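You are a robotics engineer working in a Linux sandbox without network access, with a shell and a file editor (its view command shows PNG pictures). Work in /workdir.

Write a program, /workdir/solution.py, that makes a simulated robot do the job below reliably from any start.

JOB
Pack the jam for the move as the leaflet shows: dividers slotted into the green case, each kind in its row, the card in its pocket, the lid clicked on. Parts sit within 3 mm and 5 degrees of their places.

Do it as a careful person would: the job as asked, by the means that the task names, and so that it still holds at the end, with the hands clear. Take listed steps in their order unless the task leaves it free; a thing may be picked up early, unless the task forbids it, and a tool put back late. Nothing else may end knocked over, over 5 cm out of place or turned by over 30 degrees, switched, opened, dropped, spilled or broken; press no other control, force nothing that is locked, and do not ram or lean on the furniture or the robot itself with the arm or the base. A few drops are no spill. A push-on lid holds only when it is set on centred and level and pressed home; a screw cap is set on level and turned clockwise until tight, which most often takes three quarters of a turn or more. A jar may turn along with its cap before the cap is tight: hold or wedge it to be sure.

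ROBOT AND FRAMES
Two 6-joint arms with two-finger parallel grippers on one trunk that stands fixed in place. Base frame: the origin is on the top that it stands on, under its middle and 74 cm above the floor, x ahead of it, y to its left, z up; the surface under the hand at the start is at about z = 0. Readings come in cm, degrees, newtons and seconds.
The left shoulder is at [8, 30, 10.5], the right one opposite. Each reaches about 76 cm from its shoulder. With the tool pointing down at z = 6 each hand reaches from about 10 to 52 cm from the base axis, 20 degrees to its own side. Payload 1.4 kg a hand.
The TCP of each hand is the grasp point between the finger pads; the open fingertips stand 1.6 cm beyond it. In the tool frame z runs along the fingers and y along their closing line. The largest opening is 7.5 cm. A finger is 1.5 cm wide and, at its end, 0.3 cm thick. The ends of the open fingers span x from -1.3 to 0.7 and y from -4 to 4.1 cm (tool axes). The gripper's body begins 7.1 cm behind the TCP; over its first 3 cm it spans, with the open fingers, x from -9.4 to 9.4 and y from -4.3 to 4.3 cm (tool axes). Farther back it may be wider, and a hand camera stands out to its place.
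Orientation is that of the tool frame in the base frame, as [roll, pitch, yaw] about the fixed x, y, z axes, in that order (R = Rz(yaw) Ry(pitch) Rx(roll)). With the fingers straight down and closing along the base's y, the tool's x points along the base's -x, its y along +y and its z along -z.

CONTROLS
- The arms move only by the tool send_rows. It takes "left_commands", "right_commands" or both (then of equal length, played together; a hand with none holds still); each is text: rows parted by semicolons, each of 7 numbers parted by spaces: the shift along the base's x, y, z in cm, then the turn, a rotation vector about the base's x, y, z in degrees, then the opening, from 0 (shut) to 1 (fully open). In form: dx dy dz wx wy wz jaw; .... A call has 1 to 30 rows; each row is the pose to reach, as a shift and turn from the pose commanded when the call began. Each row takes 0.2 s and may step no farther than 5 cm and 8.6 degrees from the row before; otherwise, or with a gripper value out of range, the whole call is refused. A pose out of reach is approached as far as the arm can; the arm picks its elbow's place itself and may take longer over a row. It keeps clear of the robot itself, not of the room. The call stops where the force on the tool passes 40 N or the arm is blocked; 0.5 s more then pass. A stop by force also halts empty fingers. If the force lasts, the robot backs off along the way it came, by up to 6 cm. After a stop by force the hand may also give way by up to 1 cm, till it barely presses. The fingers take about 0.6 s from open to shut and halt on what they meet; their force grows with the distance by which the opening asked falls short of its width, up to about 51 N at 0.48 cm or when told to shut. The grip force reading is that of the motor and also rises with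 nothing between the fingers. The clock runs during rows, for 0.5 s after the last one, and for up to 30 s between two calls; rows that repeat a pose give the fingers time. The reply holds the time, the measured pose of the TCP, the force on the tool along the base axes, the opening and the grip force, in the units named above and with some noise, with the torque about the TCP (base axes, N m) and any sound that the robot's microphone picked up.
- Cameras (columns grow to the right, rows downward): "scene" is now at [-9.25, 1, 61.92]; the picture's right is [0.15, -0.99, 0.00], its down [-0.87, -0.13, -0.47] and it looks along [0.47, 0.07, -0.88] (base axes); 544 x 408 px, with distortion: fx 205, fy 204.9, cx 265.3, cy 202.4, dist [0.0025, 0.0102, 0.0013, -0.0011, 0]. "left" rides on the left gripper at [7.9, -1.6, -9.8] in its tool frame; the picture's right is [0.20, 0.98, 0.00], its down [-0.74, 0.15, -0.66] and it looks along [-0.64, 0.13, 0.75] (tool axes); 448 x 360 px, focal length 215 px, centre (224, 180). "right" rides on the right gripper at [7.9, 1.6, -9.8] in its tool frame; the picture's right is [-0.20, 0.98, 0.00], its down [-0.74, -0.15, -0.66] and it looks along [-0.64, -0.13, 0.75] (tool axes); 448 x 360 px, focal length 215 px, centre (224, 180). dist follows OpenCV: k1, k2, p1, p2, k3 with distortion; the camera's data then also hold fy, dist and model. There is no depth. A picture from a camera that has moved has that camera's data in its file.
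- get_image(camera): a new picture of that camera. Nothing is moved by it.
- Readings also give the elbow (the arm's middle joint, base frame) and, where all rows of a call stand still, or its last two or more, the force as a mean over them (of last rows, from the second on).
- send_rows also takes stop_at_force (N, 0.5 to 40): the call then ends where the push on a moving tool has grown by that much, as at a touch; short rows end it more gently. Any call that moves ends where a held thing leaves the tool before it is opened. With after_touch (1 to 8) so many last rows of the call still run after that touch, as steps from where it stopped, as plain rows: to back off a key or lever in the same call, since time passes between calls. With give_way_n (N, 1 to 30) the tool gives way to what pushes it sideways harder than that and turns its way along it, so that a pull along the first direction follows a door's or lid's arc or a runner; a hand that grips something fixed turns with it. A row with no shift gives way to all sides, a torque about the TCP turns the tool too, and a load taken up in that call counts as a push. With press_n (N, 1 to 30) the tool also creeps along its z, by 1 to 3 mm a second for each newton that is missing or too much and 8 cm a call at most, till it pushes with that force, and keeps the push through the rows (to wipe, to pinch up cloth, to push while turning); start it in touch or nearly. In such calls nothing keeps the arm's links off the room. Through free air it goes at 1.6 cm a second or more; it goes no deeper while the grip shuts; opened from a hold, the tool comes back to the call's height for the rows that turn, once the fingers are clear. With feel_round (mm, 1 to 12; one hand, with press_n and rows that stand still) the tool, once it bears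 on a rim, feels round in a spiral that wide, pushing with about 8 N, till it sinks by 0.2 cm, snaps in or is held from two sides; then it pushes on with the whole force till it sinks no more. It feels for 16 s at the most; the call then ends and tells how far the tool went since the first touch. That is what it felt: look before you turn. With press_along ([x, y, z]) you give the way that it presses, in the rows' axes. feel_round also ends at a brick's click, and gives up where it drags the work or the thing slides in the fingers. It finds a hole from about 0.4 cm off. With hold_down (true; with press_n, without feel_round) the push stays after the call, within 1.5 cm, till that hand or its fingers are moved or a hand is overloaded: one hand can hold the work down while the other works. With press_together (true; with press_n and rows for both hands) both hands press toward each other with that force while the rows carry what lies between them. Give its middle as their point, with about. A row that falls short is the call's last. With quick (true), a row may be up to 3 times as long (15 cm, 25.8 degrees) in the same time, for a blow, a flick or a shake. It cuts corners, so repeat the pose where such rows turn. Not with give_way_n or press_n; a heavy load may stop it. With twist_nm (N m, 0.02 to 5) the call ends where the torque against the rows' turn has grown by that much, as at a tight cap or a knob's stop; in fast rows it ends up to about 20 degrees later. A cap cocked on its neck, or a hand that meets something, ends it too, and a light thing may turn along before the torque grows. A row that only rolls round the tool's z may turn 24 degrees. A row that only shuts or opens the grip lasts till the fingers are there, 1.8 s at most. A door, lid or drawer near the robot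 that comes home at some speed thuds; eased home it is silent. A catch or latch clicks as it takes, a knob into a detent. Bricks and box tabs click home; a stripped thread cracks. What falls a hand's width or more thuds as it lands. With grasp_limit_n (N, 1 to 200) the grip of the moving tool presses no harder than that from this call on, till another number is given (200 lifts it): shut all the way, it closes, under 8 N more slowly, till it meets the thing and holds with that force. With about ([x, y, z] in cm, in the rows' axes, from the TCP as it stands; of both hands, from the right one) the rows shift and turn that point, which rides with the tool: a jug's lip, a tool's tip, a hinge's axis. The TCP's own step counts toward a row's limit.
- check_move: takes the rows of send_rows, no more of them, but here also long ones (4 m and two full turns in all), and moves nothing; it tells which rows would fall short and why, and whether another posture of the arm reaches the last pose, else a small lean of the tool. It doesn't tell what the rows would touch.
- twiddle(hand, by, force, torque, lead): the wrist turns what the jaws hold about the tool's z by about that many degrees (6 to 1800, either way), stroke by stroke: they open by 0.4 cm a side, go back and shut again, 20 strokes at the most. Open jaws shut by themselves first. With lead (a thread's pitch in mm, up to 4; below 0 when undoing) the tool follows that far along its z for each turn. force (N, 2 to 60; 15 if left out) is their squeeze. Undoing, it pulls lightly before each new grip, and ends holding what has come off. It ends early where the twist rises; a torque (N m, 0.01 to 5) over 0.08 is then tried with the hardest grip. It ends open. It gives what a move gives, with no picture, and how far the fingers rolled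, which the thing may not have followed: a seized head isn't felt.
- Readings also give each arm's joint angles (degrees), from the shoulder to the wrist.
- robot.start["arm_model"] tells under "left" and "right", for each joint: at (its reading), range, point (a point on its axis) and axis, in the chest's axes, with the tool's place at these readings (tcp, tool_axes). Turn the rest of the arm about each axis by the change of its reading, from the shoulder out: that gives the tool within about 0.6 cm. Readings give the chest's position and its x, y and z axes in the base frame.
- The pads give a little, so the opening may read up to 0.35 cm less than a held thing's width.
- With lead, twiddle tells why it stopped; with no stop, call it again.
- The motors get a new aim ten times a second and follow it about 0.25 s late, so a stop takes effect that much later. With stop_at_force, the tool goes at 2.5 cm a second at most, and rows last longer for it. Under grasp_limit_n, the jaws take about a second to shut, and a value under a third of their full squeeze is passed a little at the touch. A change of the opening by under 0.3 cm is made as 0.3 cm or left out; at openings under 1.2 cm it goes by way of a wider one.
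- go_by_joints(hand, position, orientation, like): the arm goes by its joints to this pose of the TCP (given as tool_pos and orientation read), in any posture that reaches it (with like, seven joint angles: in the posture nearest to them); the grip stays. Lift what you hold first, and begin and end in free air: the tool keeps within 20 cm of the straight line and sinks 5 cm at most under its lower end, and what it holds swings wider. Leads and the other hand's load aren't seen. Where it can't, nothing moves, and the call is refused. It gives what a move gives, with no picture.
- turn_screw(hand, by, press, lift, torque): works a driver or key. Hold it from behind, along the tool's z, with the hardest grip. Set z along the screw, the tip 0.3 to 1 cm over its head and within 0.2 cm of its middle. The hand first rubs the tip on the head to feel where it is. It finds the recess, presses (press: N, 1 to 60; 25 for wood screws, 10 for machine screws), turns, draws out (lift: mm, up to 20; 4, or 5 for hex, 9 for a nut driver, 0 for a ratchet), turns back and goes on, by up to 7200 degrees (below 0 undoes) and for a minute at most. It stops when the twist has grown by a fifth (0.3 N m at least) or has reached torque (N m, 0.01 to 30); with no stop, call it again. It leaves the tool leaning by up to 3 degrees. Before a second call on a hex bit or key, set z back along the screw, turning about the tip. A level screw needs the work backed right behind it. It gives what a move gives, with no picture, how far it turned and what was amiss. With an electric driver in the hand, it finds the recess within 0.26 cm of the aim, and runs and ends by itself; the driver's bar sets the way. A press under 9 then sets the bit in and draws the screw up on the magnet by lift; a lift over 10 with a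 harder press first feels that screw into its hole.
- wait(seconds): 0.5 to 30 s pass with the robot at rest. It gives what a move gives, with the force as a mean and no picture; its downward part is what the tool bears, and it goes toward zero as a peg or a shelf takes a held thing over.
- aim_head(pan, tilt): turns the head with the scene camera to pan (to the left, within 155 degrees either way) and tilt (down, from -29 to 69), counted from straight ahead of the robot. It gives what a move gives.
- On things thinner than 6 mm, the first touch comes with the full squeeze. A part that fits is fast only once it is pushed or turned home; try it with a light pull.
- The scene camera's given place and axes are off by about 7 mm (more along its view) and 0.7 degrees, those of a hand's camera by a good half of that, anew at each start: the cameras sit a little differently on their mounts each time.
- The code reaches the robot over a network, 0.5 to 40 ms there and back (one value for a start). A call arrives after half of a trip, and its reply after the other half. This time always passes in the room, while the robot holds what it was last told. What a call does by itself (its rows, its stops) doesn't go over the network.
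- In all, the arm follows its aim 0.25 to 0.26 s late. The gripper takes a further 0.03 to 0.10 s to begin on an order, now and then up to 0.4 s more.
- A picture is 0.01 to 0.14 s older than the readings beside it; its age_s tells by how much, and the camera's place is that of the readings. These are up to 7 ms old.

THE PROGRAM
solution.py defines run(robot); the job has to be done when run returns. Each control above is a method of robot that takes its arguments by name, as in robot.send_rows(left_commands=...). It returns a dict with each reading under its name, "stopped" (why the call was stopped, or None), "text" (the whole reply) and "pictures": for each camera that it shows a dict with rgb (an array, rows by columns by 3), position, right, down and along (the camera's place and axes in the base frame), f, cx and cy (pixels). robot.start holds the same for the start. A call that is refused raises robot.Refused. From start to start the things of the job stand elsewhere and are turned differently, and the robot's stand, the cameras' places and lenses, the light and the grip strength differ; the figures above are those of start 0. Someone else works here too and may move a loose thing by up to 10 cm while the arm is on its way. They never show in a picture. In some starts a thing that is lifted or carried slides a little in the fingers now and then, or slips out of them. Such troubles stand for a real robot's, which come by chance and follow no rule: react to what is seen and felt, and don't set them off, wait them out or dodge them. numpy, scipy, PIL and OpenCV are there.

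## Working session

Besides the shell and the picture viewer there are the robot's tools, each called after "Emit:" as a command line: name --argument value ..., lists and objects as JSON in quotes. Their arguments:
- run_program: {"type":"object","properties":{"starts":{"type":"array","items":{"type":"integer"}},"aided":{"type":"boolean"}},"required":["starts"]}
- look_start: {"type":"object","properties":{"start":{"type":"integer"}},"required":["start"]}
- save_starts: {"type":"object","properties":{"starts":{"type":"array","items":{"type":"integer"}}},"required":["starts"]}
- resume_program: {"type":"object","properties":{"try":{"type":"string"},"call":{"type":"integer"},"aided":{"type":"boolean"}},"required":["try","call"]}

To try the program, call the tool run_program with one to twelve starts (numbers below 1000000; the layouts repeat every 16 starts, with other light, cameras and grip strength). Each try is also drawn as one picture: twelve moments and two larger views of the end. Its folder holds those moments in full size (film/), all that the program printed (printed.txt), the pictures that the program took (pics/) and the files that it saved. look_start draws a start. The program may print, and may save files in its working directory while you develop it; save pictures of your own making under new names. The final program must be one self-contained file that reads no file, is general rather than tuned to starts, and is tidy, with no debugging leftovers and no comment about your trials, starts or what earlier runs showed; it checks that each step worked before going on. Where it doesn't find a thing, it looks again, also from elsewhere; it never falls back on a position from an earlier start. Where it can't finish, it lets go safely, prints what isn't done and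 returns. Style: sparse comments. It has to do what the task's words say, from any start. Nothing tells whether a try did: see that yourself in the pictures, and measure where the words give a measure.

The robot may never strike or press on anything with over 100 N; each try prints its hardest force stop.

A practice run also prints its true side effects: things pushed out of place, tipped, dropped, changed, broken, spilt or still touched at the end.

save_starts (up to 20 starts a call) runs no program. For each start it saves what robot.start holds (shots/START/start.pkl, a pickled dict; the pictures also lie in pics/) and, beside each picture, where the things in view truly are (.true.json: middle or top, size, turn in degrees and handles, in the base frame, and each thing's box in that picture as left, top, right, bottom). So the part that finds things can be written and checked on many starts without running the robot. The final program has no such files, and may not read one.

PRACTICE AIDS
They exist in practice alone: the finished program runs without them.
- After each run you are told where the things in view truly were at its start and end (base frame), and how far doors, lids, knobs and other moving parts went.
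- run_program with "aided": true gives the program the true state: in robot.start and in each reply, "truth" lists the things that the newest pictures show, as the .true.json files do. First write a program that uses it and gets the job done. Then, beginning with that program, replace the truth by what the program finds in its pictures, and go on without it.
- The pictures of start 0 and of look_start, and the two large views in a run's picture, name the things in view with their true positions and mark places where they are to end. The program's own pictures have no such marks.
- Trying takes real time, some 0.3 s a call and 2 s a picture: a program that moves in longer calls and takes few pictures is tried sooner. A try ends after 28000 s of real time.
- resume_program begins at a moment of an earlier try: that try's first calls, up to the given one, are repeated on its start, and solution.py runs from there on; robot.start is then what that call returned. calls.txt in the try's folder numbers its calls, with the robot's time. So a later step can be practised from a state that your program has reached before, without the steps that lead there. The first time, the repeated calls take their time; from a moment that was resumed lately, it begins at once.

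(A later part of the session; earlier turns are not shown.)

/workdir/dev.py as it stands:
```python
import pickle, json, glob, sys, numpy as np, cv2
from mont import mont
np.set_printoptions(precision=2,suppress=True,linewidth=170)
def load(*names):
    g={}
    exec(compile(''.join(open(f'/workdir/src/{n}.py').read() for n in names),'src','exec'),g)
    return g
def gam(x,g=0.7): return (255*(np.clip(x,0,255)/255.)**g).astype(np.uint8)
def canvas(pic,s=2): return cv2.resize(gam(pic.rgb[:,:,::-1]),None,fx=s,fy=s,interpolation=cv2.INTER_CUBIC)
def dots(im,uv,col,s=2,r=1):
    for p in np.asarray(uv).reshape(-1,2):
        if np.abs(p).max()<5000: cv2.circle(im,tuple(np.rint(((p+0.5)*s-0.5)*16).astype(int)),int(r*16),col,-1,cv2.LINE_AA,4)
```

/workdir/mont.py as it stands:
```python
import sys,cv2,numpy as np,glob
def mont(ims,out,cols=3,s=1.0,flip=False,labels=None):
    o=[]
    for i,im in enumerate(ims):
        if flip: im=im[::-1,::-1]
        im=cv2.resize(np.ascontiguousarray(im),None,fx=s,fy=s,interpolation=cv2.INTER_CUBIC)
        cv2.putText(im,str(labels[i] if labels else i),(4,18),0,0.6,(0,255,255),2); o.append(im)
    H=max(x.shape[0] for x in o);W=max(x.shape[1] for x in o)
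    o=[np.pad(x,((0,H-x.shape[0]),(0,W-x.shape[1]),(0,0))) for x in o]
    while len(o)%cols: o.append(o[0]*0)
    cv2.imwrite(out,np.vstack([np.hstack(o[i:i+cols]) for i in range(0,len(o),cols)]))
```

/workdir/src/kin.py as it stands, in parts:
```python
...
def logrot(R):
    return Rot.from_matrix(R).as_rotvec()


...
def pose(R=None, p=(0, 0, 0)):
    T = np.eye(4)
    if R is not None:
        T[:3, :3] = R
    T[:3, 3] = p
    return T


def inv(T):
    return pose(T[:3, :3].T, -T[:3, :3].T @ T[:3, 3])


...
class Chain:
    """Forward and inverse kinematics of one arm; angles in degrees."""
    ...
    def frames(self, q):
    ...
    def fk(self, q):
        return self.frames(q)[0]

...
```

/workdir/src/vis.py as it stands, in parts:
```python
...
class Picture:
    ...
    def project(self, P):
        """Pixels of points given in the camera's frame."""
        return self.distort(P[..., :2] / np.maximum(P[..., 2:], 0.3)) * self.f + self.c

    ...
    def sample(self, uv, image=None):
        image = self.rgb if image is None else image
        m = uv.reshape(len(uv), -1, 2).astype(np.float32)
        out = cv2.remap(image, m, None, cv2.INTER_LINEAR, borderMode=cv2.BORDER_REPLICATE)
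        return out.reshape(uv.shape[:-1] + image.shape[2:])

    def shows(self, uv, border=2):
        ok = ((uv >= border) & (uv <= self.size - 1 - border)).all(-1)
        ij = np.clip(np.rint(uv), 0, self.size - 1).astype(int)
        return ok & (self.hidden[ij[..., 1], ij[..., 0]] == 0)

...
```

```bash
cd /workdir; cat > t15.py <<'E'
from dev import *
globals().update(load('kin','vis'))
np.set_printoptions(precision=4)
for s in (5,0,7,9):
    D=pickle.load(open(f'runs/005_start{s}/log.pkl','rb'))
    L=[l for l in D['log'] if l['tag'] in('play','case')]; h=L[0]['hand']
    ch=Chain(D['start']['arm_model'][h],np.array([0,0,10.5])); A=[];B=[];X0=None;C=[]
    for l in L:
        r=l['r']; T=pose(Rot.from_euler('xyz',r[h+'_orientation'],degrees=True).as_matrix(),r[h+'_tool_pos'])
        F=ch.fk(np.array(r[h+'_joint angles'])[ch.USED]); P=Picture(l['pic']).T
        if X0 is None: X0=inv(F)@P
        d=lambda a,b:np.r_[a[:3,3]-b[:3,3],np.degrees(logrot(a[:3,:3]@b[:3,:3].T))]
        A.append(d(F,T)); B.append(d(inv(F)@P,X0)); C.append(d(inv(T)@P,X0))
    print(s,'fk-read',np.mean(A,0),np.std(A,0)); print('  cam-fk',np.std(B,0),'cam-read',np.std(C,0))
print({k:v for k,v in l['pic'].items() if k!='rgb'})
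for h in('left','right'):
    X=[]
    for i in range(16):
        s=pickle.load(open(f'shots/{i}/start.pkl','rb')); m=s['arm_model'][h]
        ch=Chain(m,np.array([0,0,10.5])); X.append((inv(ch.T0)@Picture(s['pictures'][h]).T)[:3].ravel())
        T,p,a=ch.frames(np.array([0,0,90,0,90,0.]))
        if i<3: print(h,s['chest position'],p.round(2).tolist(),a.round(3).tolist(),T[:3].round(3).tolist())
    print(np.mean(X,0),np.std(X,0))
E
python t15.py
```

```text
5 fk-read [-0.0033  0.      0.0062  0.0038 -0.0114  0.0019] [0.0198 0.0178 0.0198 0.051  0.0478 0.0469]
  cam-fk [0.0329 0.0265 0.0194 0.0893 0.0772 0.0459] cam-read [0.032  0.0255 0.0171 0.1005 0.0677 0.0368]
0 fk-read [-0.0048  0.0085  0.0002  0.009   0.0132 -0.0012] [0.0191 0.0188 0.0201 0.0434 0.0532 0.0554]
  cam-fk [0.0305 0.0777 0.0231 0.0477 0.055  0.0429] cam-read [0.0313 0.0769 0.0193 0.0345 0.0489 0.035 ]
7 fk-read [ 0.0024 -0.0001  0.0012 -0.004   0.0087  0.0003] [0.0176 0.016  0.0198 0.0395 0.053  0.0519]
  cam-fk [0.0195 0.018  0.0192 0.0393 0.0455 0.0434] cam-read [0.0206 0.0208 0.0182 0.0307 0.0398 0.0294]
9 fk-read [-0.0007  0.0038 -0.0001 -0.0185 -0.0095  0.0236] [0.0192 0.0144 0.0214 0.0439 0.057  0.0469]
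  cam-fk [0.0553 0.0553 0.0275 0.052  0.054  0.0453] cam-read [0.0589 0.0552 0.0221 0.0388 0.0385 0.0266]
{'position': array([23.74, 20.16, 20.97]), 'right': array([-0.2021,  0.9793,  0.0084]), 'down': array([0.7303, 0.145 , 0.6675]), 'along': array([ 0.6526,  0.1411, -0.7445]), 'f': 214.9, 'cx': 224.0, 'cy': 180.0, 'age_s': 0.096}
left [-0.0, -0.01, 10.5] [[6.0, 30.0, 6.41], [8.0, 29.99, 10.5], [8.0, 29.99, 36.91], [32.5, 29.99, 42.91], [39.9, 30.0, 46.85], [43.43, 30.0, 42.91]] [[0.0, 0.0, -1.0], [-0.0, 1.0, 0.0], [-0.0, 1.0, 0.0], [-0.0, 1.0, 0.0], [-0.0, -0.0, 1.0], [-1.0, -0.0, -0.0]] [[0.0, -0.0, 1.0, 56.533], [0.0, 1.0, 0.0, 30.002], [-1.0, 0.0, 0.0, 38.5]]
left [0.01, 0.0, 10.5] [[6.0, 30.0, 6.41], [8.0, 29.99, 10.5], [8.0, 30.0, 36.91], [32.49, 30.0, 42.9], [39.89, 29.99, 46.86], [43.42, 30.0, 42.91]] [[0.0, 0.0, -1.0], [0.0, 1.0, 0.0], [0.0, 1.0, 0.0], [0.0, 1.0, 0.0], [-0.0, -0.0, 1.0], [-1.0, 0.0, -0.0]] [[0.0, 0.0, 1.0, 56.521], [0.0, 1.0, -0.0, 29.994], [-1.0, 0.0, 0.0, 38.514]]
left [-0.01, 0.01, 10.5] [[6.0, 30.0, 6.41], [8.0, 29.99, 10.5], [8.0, 29.99, 36.9], [32.49, 30.0, 42.91], [39.9, 30.0, 46.87], [43.43, 30.0, 42.92]] [[0.0, 0.0, -1.0], [0.0, 1.0, 0.0], [0.0, 1.0, 0.0], [0.0, 1.0, 0.0], [-0.0, -0.0, 1.0], [-1.0, 0.0, -0.0]] [[0.0, 0.0, 1.0, 56.532], [0.0, 1.0, -0.0, 30.003], [-1.0, 0.0, 0.0, 38.518]]
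[ 0.203  -0.7385 -0.643   7.8591  0.9792  0.153   0.1334 -1.6176 -0.0002 -0.6567  0.7541 -9.6997] [0.001  0.0006 0.0008 0.0775 0.0002 0.0008 0.0008 0.0684 0.0006 0.0007 0.0007 0.0161]
right [-0.0, -0.01, 10.5] [[6.0, -30.0, 6.41], [8.0, -30.0, 10.5], [8.0, -30.0, 36.9], [32.5, -30.0, 42.9], [39.9, -30.0, 46.86], [43.43, -30.0, 42.9]] [[0.0, 0.0, 1.0], [-0.0, 1.0, 0.0], [-0.0, 1.0, -0.0], [-0.0, 1.0, -0.0], [-0.0, -0.0, -1.0], [1.0, 0.0, -0.0]] [[-0.0, -0.0, 1.0, 56.534], [-0.0, 1.0, 0.0, -29.998], [-1.0, -0.0, -0.0, 38.5]]
right [0.01, 0.0, 10.5] [[6.0, -30.0, 6.41], [8.0, -30.0, 10.5], [8.0, -29.99, 36.9], [32.5, -30.0, 42.9], [39.89, -30.01, 46.85], [43.42, -30.0, 42.9]] [[0.0, 0.0, 1.0], [0.0, 1.0, 0.0], [0.0, 1.0, -0.0], [0.0, 1.0, -0.0], [0.0, -0.0, -1.0], [1.0, -0.0, 0.0]] [[0.0, 0.0, 1.0, 56.52], [-0.0, 1.0, -0.0, -30.008], [-1.0, -0.0, 0.0, 38.505]]
right [-0.01, 0.01, 10.5] [[6.0, -30.0, 6.41], [8.0, -29.99, 10.5], [8.0, -30.0, 36.91], [32.5, -30.0, 42.9], [39.89, -29.99, 46.85], [43.42, -29.99, 42.9]] [[0.0, 0.0, 1.0], [-0.0, 1.0, 0.0], [-0.0, 1.0, 0.0], [-0.0, 1.0, 0.0], [0.0, -0.0, -1.0], [1.0, 0.0, 0.0]] [[0.0, -0.0, 1.0, 56.524], [-0.0, 1.0, 0.0, -29.993], [-1.0, -0.0, 0.0, 38.502]]
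[-0.2027 -0.7385 -0.643   7.8636  0.9792 -0.153  -0.133   1.6335 -0.0001 -0.6566  0.7542 -9.7315] [0.001  0.0007 0.0007 0.0308 0.0002 0.0009 0.0008 0.0304 0.0008 0.0007 0.0006 0.013 ]
```

```bash
cd /workdir; mkdir -p old; mv t[0-9]*.py old/; cp src/kin.py old/kin_old.py; cp src/vis.py old/vis_old.py; mv src/ex*.py old/; mv *.pkl old/
cat > src/kin.py <<'E'
"""Packs jam jars into a case: dividers, card, jars by rows, lid. Lengths in cm, angles in degrees."""
import numpy as np
import cv2
from scipy.spatial.transform import Rotation

# ---------------------------------------------------------------- poses

UP = np.array([0.0, 0.0, 1.0])
DOWN = np.diag([-1.0, 1.0, -1.0])


def norm(v):
    return np.linalg.norm(v, axis=-1)


def ramp(x, lo, hi):
    return np.clip((x - lo) / (hi - lo), 0, 1)


def wrap(angle, period=360):
    return (angle + period / 2) % period - period / 2


def spin(axis, angle):
    """Rotation matrices about a coordinate axis."""
    a = np.radians(angle)
    R = np.zeros(np.shape(a) + (3, 3))
    i, j = (axis + 1) % 3, (axis + 2) % 3
    R[..., axis, axis] = 1
    R[..., i, i] = R[..., j, j] = np.cos(a)
    R[..., j, i] = np.sin(a)
    R[..., i, j] = -np.sin(a)
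    return R


def pose(R=np.eye(3), p=(0, 0, 0)):
    T = np.zeros(np.broadcast_shapes(np.shape(R)[:-2], np.shape(p)[:-1]) + (4, 4))
    T[..., :3, :3], T[..., :3, 3], T[..., 3, 3] = R, p, 1
    return T


def shift(x=0.0, y=0.0, z=0.0):
    return pose(p=np.stack(np.broadcast_arrays(x, y, z), -1))


def flat(x, y, yaw=0.0, z=0.0):
    return shift(x, y, z) @ pose(spin(2, yaw))


def inv(T):
    R = np.swapaxes(T[..., :3, :3], -1, -2)
    return pose(R, -(R @ T[..., :3, 3:])[..., 0])


def apply(T, points):
    """Points (n, 3) moved by one pose or by a stack of poses."""
    moved = np.asarray(points, float) @ np.swapaxes(T[..., :3, :3], -1, -2)
    return moved + (T[:3, 3] if T.ndim == 2 else T[..., None, :3, 3])


def twist(x):
    """Pose from a shift and a rotation vector."""
    return pose(cv2.Rodrigues(np.radians(x[3:6]))[0], x[:3])


def gap(A, B):
    """Shift and rotation vector, in base axes, that lead from pose A to pose B."""
    turn = Rotation.from_matrix(B[..., :3, :3] @ np.swapaxes(A[..., :3, :3], -1, -2))
    return np.concatenate([B[..., :3, 3] - A[..., :3, 3], turn.as_rotvec(degrees=True)], -1)


def moved(T, x):
    """Pose T shifted and turned about its own origin, in base axes."""
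    return pose(twist(x)[:3, :3] @ T[:3, :3], T[:3, 3] + x[:3])


def heading(T):
    return np.degrees(np.arctan2(T[..., 1, 0], T[..., 0, 0]))


def tilt(T):
    return np.degrees(np.arccos(np.clip(T[..., 2, 2], -1, 1)))


# ---------------------------------------------------------------- arm geometry

class Chain:
    """Closed-form kinematics of one arm; both arms use the right arm's signs."""
    SHOULDER, UPPER, FOREARM, WRIST = (2.0, 0, 10.5), 26.4, (24.5, 0, 6.0), 7.4
    TOOL = np.array([4.4, 0, 16.63])
    FLANGE = spin(1, 90)
    JOINTS = [0, 1, 3, 4, 5, 6]

    def __init__(self, model):
        self.base = np.r_[model['point'][0][:2], 0]
        self.side = np.sign(self.base[1])
        signs = np.array([-self.side, 1, 1, 1, -self.side, -self.side])
        limits = (np.array(model['range'])[self.JOINTS].T - [0, 0, 0, 0, 90, 0]) * signs
        self.lo, self.hi = np.sort(limits, axis=0)

    def links(self, q):
        """Tool poses, and the places of shoulder, elbow and both wrist joints."""
        R = spin(2, q[..., 0])
        pitch = np.cumsum(q[..., 1:4] - [0, 90, 0], -1)
        points = [self.base + R @ self.SHOULDER]
        for i, link in enumerate([(0, 0, self.UPPER), self.FOREARM, (self.WRIST, 0, 0)]):
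            points.append(points[-1] + R @ spin(1, pitch[..., i]) @ link)
        R = R @ spin(1, pitch[..., 2]) @ spin(2, -q[..., 4]) @ spin(0, q[..., 5]) @ self.FLANGE
        return pose(R, points[-1] + R @ self.TOOL), np.stack(points, -2)

    def fk(self, q):
        return self.links(q)[0]

    def ik(self, T):
        """Joint angles, whatever their limits; a pose that is too far gives a straight elbow."""
        wrist = T[..., :3, 3] - T[..., :3, :3] @ self.TOOL - self.base
        yaw = np.arctan2(wrist[..., 1], wrist[..., 0])
        M = spin(2, -np.degrees(yaw)) @ T[..., :3, :3] @ self.FLANGE.T
        pitch = np.arctan2(-M[..., 2, 0], M[..., 0, 0])
        r = norm(wrist[..., :2]) - self.WRIST * np.cos(pitch) - self.SHOULDER[0]
        z = wrist[..., 2] + self.WRIST * np.sin(pitch) - self.SHOULDER[2]
        a, b = self.UPPER, norm(self.FOREARM)
        bend = np.arccos(np.clip((r * r + z * z - a * a - b * b) / (2 * a * b), -1, 1))
        upper = np.arctan2(r, z) - np.arctan2(b * np.sin(bend), a + b * np.cos(bend))
        elbow = bend + np.arctan2(self.FOREARM[2], self.FOREARM[0])
        return np.degrees(np.stack([yaw, upper, elbow, pitch - upper - elbow + np.pi / 2,
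                                    -np.arcsin(np.clip(M[..., 1, 0], -1, 1)),
                                    np.arctan2(-M[..., 1, 2], M[..., 1, 1])], -1))

    def margin(self, q):
        """Degrees left to the nearest joint limit or to a nearly straight elbow."""
        return np.minimum(np.minimum(q - self.lo, self.hi - q).min(-1), q[..., 2] - 30)
E
cat > t1.py <<'E'
from dev import *
globals().update(load('kin'))
S=[pickle.load(open(f'shots/{i}/start.pkl','rb')) for i in range(16)]
ch={h:Chain(S[0]['arm_model'][h]) for h in('left','right')}
for h,c in ch.items():
    T=pose(Rotation.from_euler('xyz',S[0][h+'_orientation'],degrees=True).as_matrix(),S[0][h+'_tool_pos'])
    print(h,c.ik(T),S[0][h+'_joint angles'],gap(c.fk(c.ik(T)),T),c.lo,c.hi)
def things(i):
    d={}
    for cam in('scene','left','right'):
        for t in json.load(open(f'shots/{i}/pics/000_{cam}.true.json'))['things']: d[(t['name'],tuple(t['centre']))]=t
    return list(d.values())
def marg(c,T,tl):
    # best margin allowing the thing to tilt outward by up to tl
    best=c.margin(c.ik(T))
    d=T[...,:3,3]-c.base; az=np.degrees(np.arctan2(d[...,1],d[...,0]))
    for a in (tl/2,tl):
        R=spin(2,az)@spin(1,-a)@spin(2,-az)
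        best=np.maximum(best,c.margin(c.ik(pose(R@T[...,:3,:3],T[...,:3,3]))))
    return best
for i in range(16):
    tr=things(i); t=[t for t in tr if t['name']=='jam case'][0]; C=flat(*t['centre'][:2],t['yaw'])@shift(0,.6)
    dv=[t for t in tr if 'divider' in t['name'] or 'card' in t['name']]
    ref=dv[0]; yaw=wrap(ref['yaw'],180); 
    dv.sort(key=lambda t:-t['centre'][1])
    if len(dv)<5:
        print(i,'only',[t['name'][0] for t in dv]);
    o={'w':0,'b':2,'f':4}[dv[0]['name'][0]]
    Rk=flat(*dv[0]['centre'][:2],yaw)@shift(0,3*(o-2))
    out=[]
    goals=[flat(0,2.95),flat(0,-2.95),flat(2.95,0,90),flat(-2.95,0,90),flat(0,-10.27)]
    for k in range(5):
        H=4.4 if k<4 else 6.8
        lean=np.arange(-30,36,5.)[:,None]; off=np.array([-2,0,2.])[None] if k<4 else np.array([[0.]])
        G=shift(-off+0*lean,0,H-0.2)@pose(spin(1,-lean+0*off)@DOWN)
        res={}
        for h,c in ch.items():
            pk=np.max([np.minimum(marg(c,Rk@flat(0,6-3*k,f,0.8)@G,0),marg(c,Rk@flat(0,6-3*k,f,2.4)@G,0)) for f in(0,180)],0)
            pl=np.max([np.minimum(marg(c,C@goals[k]@flat(0,0,f,0.4)@G,0),marg(c,C@goals[k]@flat(0,0,f,5.8 if k<4 else 3.6)@G,0)) for f in(0,180)],0)
            m=np.minimum(pk,pl); j=np.unravel_index(np.argmax(np.minimum(m,6)-0.1*np.abs(lean)),m.shape); res[h]=(m[j],lean[j[0],0])
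        out.append('L%4.0f(%3.0f) R%4.0f(%3.0f)'%(res['left']+res['right']))
    print('%2d'%i,Rk[:2,3].round(),'%4.0f'%yaw,' | '.join(out))
E
python t1.py
```

```text
left [-0.41 25.29 74.65 80.95  0.21 -0.41] [0.4, 25.3, 0.0, 74.6, 81.0, 89.8, 0.4] [ 0. -0.  0. -0. -0. -0.] [-173.  -88.    2.  -88.  -88. -118.] [148. 118. 175.  88.  88. 118.]
right [ 0.45 25.43 73.39 81.98 -0.21  0.45] [0.4, 25.4, 0.0, 73.4, 82.0, 89.8, 0.4] [-0.  0.  0.  0.  0. -0.] [-148.  -88.    2.  -88.  -88. -118.] [173. 118. 175.  88.  88. 118.]
 0 [ 34. -10.]  -25 L  11(  5) R  12( 20) | L   7(  5) R  14( 15) | L  12( 10) R   7( -5) | L  16( 15) R   6(-25) | L   9( 25) R  16( 15)
 1 [ 29. -37.]    2 L -16(  0) R  15(  0) | L -16(  0) R  16(  0) | L -16(  0) R  13(  0) | L -16(  0) R  11(  0) | L -16(  0) R  18(  0)
 2 [ 36. -40.]   14 L -16(  0) R   9(  0) | L -16(  0) R  10(  0) | L -16(  0) R  14(  0) | L -16(  0) R  18(  0) | L -16(  0) R  12(  0)
 3 [ 39. -27.]   -4 L -16(  0) R   8(  0) | L -16(  0) R   6(  0) | L -16(  0) R   6(  0) | L -16(  0) R   7(  0) | L -16(  0) R  12( 20)
4 only ['w', 'w', 'b', 'b']
 4 [ 28. -42.]    2 L -16(  0) R  16(  0) | L -16(  0) R  18(  0) | L -16(  0) R  13(  0) | L -16(  0) R  12(  0) | L -16(  0) R  17(  0)
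5 only ['w', 'w', 'b', 'b']
 5 [ 31. -40.]  -10 L -16(  0) R  18(  0) | L -16(  0) R  18(  0) | L -16(  0) R  18(  0) | L -16(  0) R  18(  0) | L -16(  0) R  13(  0)
 6 [ 29. -18.]  -22 L   6( 10) R  14(  0) | L  17( 20) R  14(  0) | L  13( 25) R   8(  0) | L   6( 30) R   8(  0) | L  -9(-25) R  17(  0)
 7 [ 34. -39.]    5 L -16(  0) R  18(  0) | L -16(  0) R  18(  0) | L -16(  0) R  16(  0) | L -16(  0) R  15(  0) | L -16(  0) R  16(  0)
 8 [ 30. -28.]   -5 L -13(-30) R   8(  0) | L -16(  0) R  13(  0) | L -16(  0) R  12(  0) | L -16(  0) R   7(  0) | L -16(  0) R  17(  0)
 9 [32.  1.]   -1 L  13(  0) R  -3(-30) | L  14(  0) R -16(  0) | L  13(  0) R   4( 35) | L   8(  0) R -16(  0) | L   6(  5) R -16(  0)
10 [ 33. -19.]    0 L  12( 20) R   8(  0) | L   9( 35) R   7(  5) | L  11(-30) R   9(  5) | L -16(  0) R   9(  0) | L -16(  0) R   5(-10)
11 [ 26. -29.]   29 L -16(  0) R   6(  0) | L -16(  0) R  12(  0) | L -16(  0) R  11(  0) | L -16(  0) R   8(  0) | L -16(  0) R  16(  0)
12 [ 23. -21.]   -5 L   8(  0) R   7(  0) | L  10( 25) R  10(  0) | L  -5(-30) R   7(  0) | L -16(  0) R   8(  0) | L -16(  0) R  15(  0)
13 [ 36. -24.]    0 L   7(-30) R  14(  0) | L -16(  0) R  10(  0) | L -16(  0) R  11(  0) | L -16(  0) R   7(  0) | L -16(  0) R   9( -5)
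14 [ 36. -13.]   18 L   7(  0) R  11( 15) | L   5(-10) R  10( 10) | L  -4(-30) R   6(  5) | L -16(  0) R   7( 20) | L -16(  0) R   9(  5)
15 [ 37. -20.]   -7 L   8( 30) R  11( 10) | L   8( 35) R   9(  5) | L -16(  0) R   6(  0) | L -16(  0) R   7( -5) | L -16(  0) R  10(  5)
```

Emit:
save_starts --starts '[16,17,18,19,20,21,22,23,24,25,26,27,28,29,30,31,32,33,34,35]'

```text
shots/16: start.pkl, pics/000_scene.true.json, pics/000_right.true.json, pics/000_left.true.json
shots/17: start.pkl, pics/000_scene.true.json, pics/000_right.true.json, pics/000_left.true.json
shots/18: start.pkl, pics/000_scene.true.json, pics/000_right.true.json, pics/000_left.true.json
shots/19: start.pkl, pics/000_scene.true.json, pics/000_right.true.json, pics/000_left.true.json
shots/20: start.pkl, pics/000_scene.true.json, pics/000_right.true.json, pics/000_left.true.json
shots/21: start.pkl, pics/000_scene.true.json, pics/000_right.true.json, pics/000_left.true.json
shots/22: start.pkl, pics/000_scene.true.json, pics/000_right.true.json, pics/000_left.true.json
shots/23: start.pkl, pics/000_scene.true.json, pics/000_right.true.json, pics/000_left.true.json
shots/24: start.pkl, pics/000_scene.true.json, pics/000_right.true.json, pics/000_left.true.json
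shots/25: start.pkl, pics/000_scene.true.json, pics/000_right.true.json, pics/000_left.true.json
shots/26: start.pkl, pics/000_scene.true.json, pics/000_right.true.json, pics/000_left.true.json
shots/27: start.pkl, pics/000_scene.true.json, pics/000_right.true.json, pics/000_left.true.json
shots/28: start.pkl, pics/000_scene.true.json, pics/000_right.true.json, pics/000_left.true.json
shots/29: start.pkl, pics/000_scene.true.json, pics/000_right.true.json, pics/000_left.true.json
shots/30: start.pkl, pics/000_scene.true.json, pics/000_right.true.json, pics/000_left.true.json
shots/31: start.pkl, pics/000_scene.true.json, pics/000_right.true.json, pics/000_left.true.json
shots/32: start.pkl, pics/000_scene.true.json, pics/000_right.true.json, pics/000_left.true.json
shots/33: start.pkl, pics/000_scene.true.json, pics/000_right.true.json, pics/000_left.true.json
shots/34: start.pkl, pics/000_scene.true.json, pics/000_right.true.json, pics/000_left.true.json
shots/35: start.pkl, pics/000_scene.true.json, pics/000_right.true.json, pics/000_left.true.json
```

Emit:
save_starts --starts '[36,37,38,39,40,41,42,43,44,45,46,47,48,49,50,51,52,53,54,55]'

```text
shots/36: start.pkl, pics/000_scene.true.json, pics/000_right.true.json, pics/000_left.true.json
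shots/37: start.pkl, pics/000_scene.true.json, pics/000_right.true.json, pics/000_left.true.json
shots/38: start.pkl, pics/000_scene.true.json, pics/000_right.true.json, pics/000_left.true.json
shots/39: start.pkl, pics/000_scene.true.json, pics/000_right.true.json, pics/000_left.true.json
shots/40: start.pkl, pics/000_scene.true.json, pics/000_right.true.json, pics/000_left.true.json
shots/41: start.pkl, pics/000_scene.true.json, pics/000_right.true.json, pics/000_left.true.json
shots/42: start.pkl, pics/000_scene.true.json, pics/000_right.true.json, pics/000_left.true.json
shots/43: start.pkl, pics/000_scene.true.json, pics/000_right.true.json, pics/000_left.true.json
shots/44: start.pkl, pics/000_scene.true.json, pics/000_right.true.json, pics/000_left.true.json
shots/45: start.pkl, pics/000_scene.true.json, pics/000_right.true.json, pics/000_left.true.json
shots/46: start.pkl, pics/000_scene.true.json, pics/000_right.true.json, pics/000_left.true.json
shots/47: start.pkl, pics/000_scene.true.json, pics/000_right.true.json, pics/000_left.true.json
shots/48: start.pkl, pics/000_scene.true.json, pics/000_right.true.json, pics/000_left.true.json
shots/49: start.pkl, pics/000_scene.true.json, pics/000_right.true.json, pics/000_left.true.json
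shots/50: start.pkl, pics/000_scene.true.json, pics/000_right.true.json, pics/000_left.true.json
shots/51: start.pkl, pics/000_scene.true.json, pics/000_right.true.json, pics/000_left.true.json
shots/52: start.pkl, pics/000_scene.true.json, pics/000_right.true.json, pics/000_left.true.json
shots/53: start.pkl, pics/000_scene.true.json, pics/000_right.true.json, pics/000_left.true.json
shots/54: start.pkl, pics/000_scene.true.json, pics/000_right.true.json, pics/000_left.true.json
shots/55: start.pkl, pics/000_scene.true.json, pics/000_right.true.json, pics/000_left.true.json
```

```bash
cd /workdir; cat > t2.py <<'E'
from dev import *
globals().update(load('kin')); o={}; exec(open('old/kin_old.py').read()+open('old/vis_old.py').read(),o)
Picture=o['Picture']
rows={}; 
for i in range(56):
    s=pickle.load(open(f'shots/{i}/start.pkl','rb')); pic=Picture(s['pictures']['scene']); tr=json.load(open(f'shots/{i}/pics/000_scene.true.json'))['things']
    g=np.stack(np.meshgrid(np.arange(5,55,.5),np.arange(-45,45,.5),[0]),-1).reshape(-1,3)
    uv=pic.project(apply(inv(pic.T),g)); uv=uv[pic.shows(uv)]; c=pic.sample(uv[:,None])[:,0]
    wood=lambda c:(c[:,0]>c[:,1])&(c[:,1]>c[:,2])&(c[:,0]>1.35*c[:,2])&(c[:,0]<2.4*c[:,2])&(c[:,0]>70)
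    m=np.median(c[wood(c)],0); hs=[]
    for h in('left','right'):
        x=s['pictures'][h]['rgb'][:280].reshape(-1,3).astype(float); hs.append(np.median(x[wood(x)],0))
    if i%4==0: print(i,m,(m/m[1]),hs[0],hs[0]/hs[0][1],hs[1],hs[1]/hs[1][1])
    gain=np.array([200,165,115])/m
    rows.setdefault('table',[]).append(c[::20]*gain)
    for t in tr:
        if 'jar' in t['name']:
            P=np.array(t['centre'][:2]+[6.8])+np.array([[a,b,0] for a in(-.7,0,.7) for b in(-.7,0,.7)])
        elif 'case' in t['name']: P=np.array(t['centre'][:2]+[0.4])+np.random.uniform(-7,7,(40,3))*[1,1,0]
        elif 'lid' in t['name']: P=np.array(t['centre'][:2]+[3.6])+np.random.uniform(-7,7,(40,3))*[1,1,0]
        else: continue
        uv=pic.project(apply(inv(pic.T),P)); rows.setdefault(t['name'],[]).append(pic.sample(uv[:,None])[:,0]*gain)
im=np.full((800,1600,3),255,np.uint8)
col={'table':(120,120,120),'cherry jam jar':(0,0,255),'peach jam jar':(0,190,230),'fig jam jar':(200,0,150),'jam case':(0,150,0),'clear lid':(255,200,0)}
for k,v in rows.items():
    c=np.vstack(v)+6; a=np.log(c[:,0]/c[:,1]); b=np.log(c[:,2]/c[:,1])
    for x,y,l in zip(a,b,c.mean(1)):
        cv2.circle(im,(int(300+x*300),int(300-y*300)),1,col[k],-1); cv2.circle(im,(int(800+l*2.5),int(300-y*300)),1,col[k],-1)
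for t in np.arange(-1,1.6,.5):
    cv2.line(im,(int(300+t*300),0),(int(300+t*300),800),(200,200,200)); cv2.line(im,(0,int(300+t*300)),(1600,int(300+t*300)),(200,200,200))
cv2.imwrite('v/a.png',im)
E
python t2.py
```

```text
0 [141.52 122.72  93.09] [1.15 1.   0.76] [143. 125.  92.] [1.14 1.   0.74] [178. 153. 115.] [1.16 1.   0.75]
4 [196.35 158.16 113.75] [1.24 1.   0.72] [187. 149. 101.] [1.26 1.   0.68] [233. 195. 139.] [1.19 1.   0.71]
8 [169.2  138.61  98.12] [1.22 1.   0.71] [161. 128.  85.] [1.26 1.   0.66] [148. 124.  88.] [1.19 1.   0.71]
12 [197.35 160.52 115.22] [1.23 1.   0.72] [206. 162. 112.] [1.27 1.   0.69] [219. 181. 129.] [1.21 1.   0.71]
16 [210.16 169.88 121.5 ] [1.24 1.   0.72] [173. 143.  98.] [1.21 1.   0.69] [211. 180. 132.] [1.17 1.   0.73]
20 [173.87 143.98 102.98] [1.21 1.   0.72] [165. 133.  91.] [1.24 1.   0.68] [193. 160. 112.] [1.21 1.   0.7 ]
24 [134.9  110.44  77.45] [1.22 1.   0.7 ] [193. 162. 114.] [1.19 1.   0.7 ] [146. 117.  83.] [1.25 1.   0.71]
28 [172.28 146.84 108.05] [1.17 1.   0.74] [204. 174. 121.] [1.17 1.   0.7 ] [197. 168. 122.] [1.17 1.   0.73]
32 [181.62 148.   107.79] [1.23 1.   0.73] [200. 164. 116.] [1.22 1.   0.71] [200. 161. 115.] [1.24 1.   0.71]
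36 [150.7  120.68  82.26] [1.25 1.   0.68] [167. 135.  88.] [1.24 1.   0.65] [198. 162. 110.] [1.22 1.   0.68]
40 [178.97 148.47 110.81] [1.21 1.   0.75] [179. 151. 113.] [1.19 1.   0.75] [157. 142. 110.] [1.11 1.   0.77]
44 [168.5  140.5  103.43] [1.2  1.   0.74] [169. 143. 105.] [1.18 1.   0.73] [179. 153. 116.] [1.17 1.   0.76]
48 [144.87 120.14  88.45] [1.21 1.   0.74] [156. 117.  82.] [1.33 1.   0.7 ] [177. 145. 106.] [1.22 1.   0.73]
52 [231.81 188.77 134.88] [1.23 1.   0.71] [194. 158. 110.] [1.23 1.   0.7 ] [216. 181. 133.] [1.19 1.   0.73]
```

View /workdir/v/a.png

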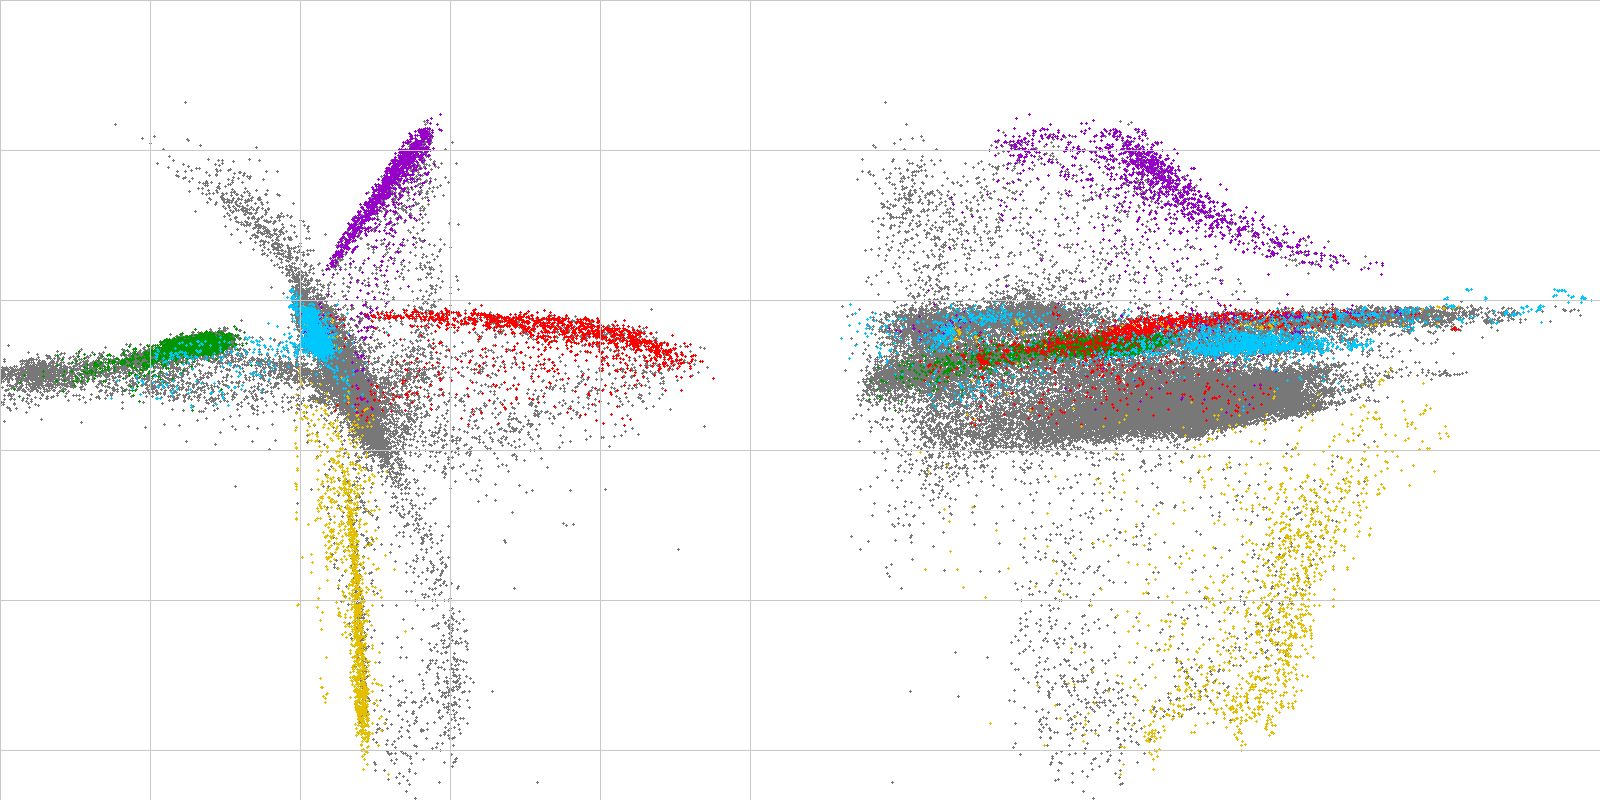

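```bash
cd /workdir; cat > t2.py <<'E'
from dev import *
globals().update(load('kin')); o={}; exec(open('old/kin_old.py').read()+open('old/vis_old.py').read(),o)
Picture=o['Picture']; ims=[]
for i in list(range(16))+[16,32,21,37]:
    s=pickle.load(open(f'shots/{i}/start.pkl','rb')); pic=Picture(s['pictures']['scene'])
    X,Y=np.meshgrid(np.arange(100,-20,-.4),np.arange(80,-80,-.4),indexing='ij')
    uv=pic.project(apply(inv(pic.T),np.stack([X,Y,0*X],-1).reshape(-1,3))).reshape(X.shape+(2,))
    im=gam(pic.sample(uv)[...,::-1]*pic.shows(uv)[...,None]).copy()
    for x in (40,50,60,70): cv2.line(im,(0,int((100-x)/.4)),(400,int((100-x)/.4)),(255,0,0) if x!=60 else (0,0,255))
    cv2.line(im,(200,0),(200,300),(255,0,0))
    ims.append(im)
mont(ims,'v/a.png',5,1,labels=list(range(16))+[16,32,21,37])
E
python t2.py
```

```text
(no output)
```

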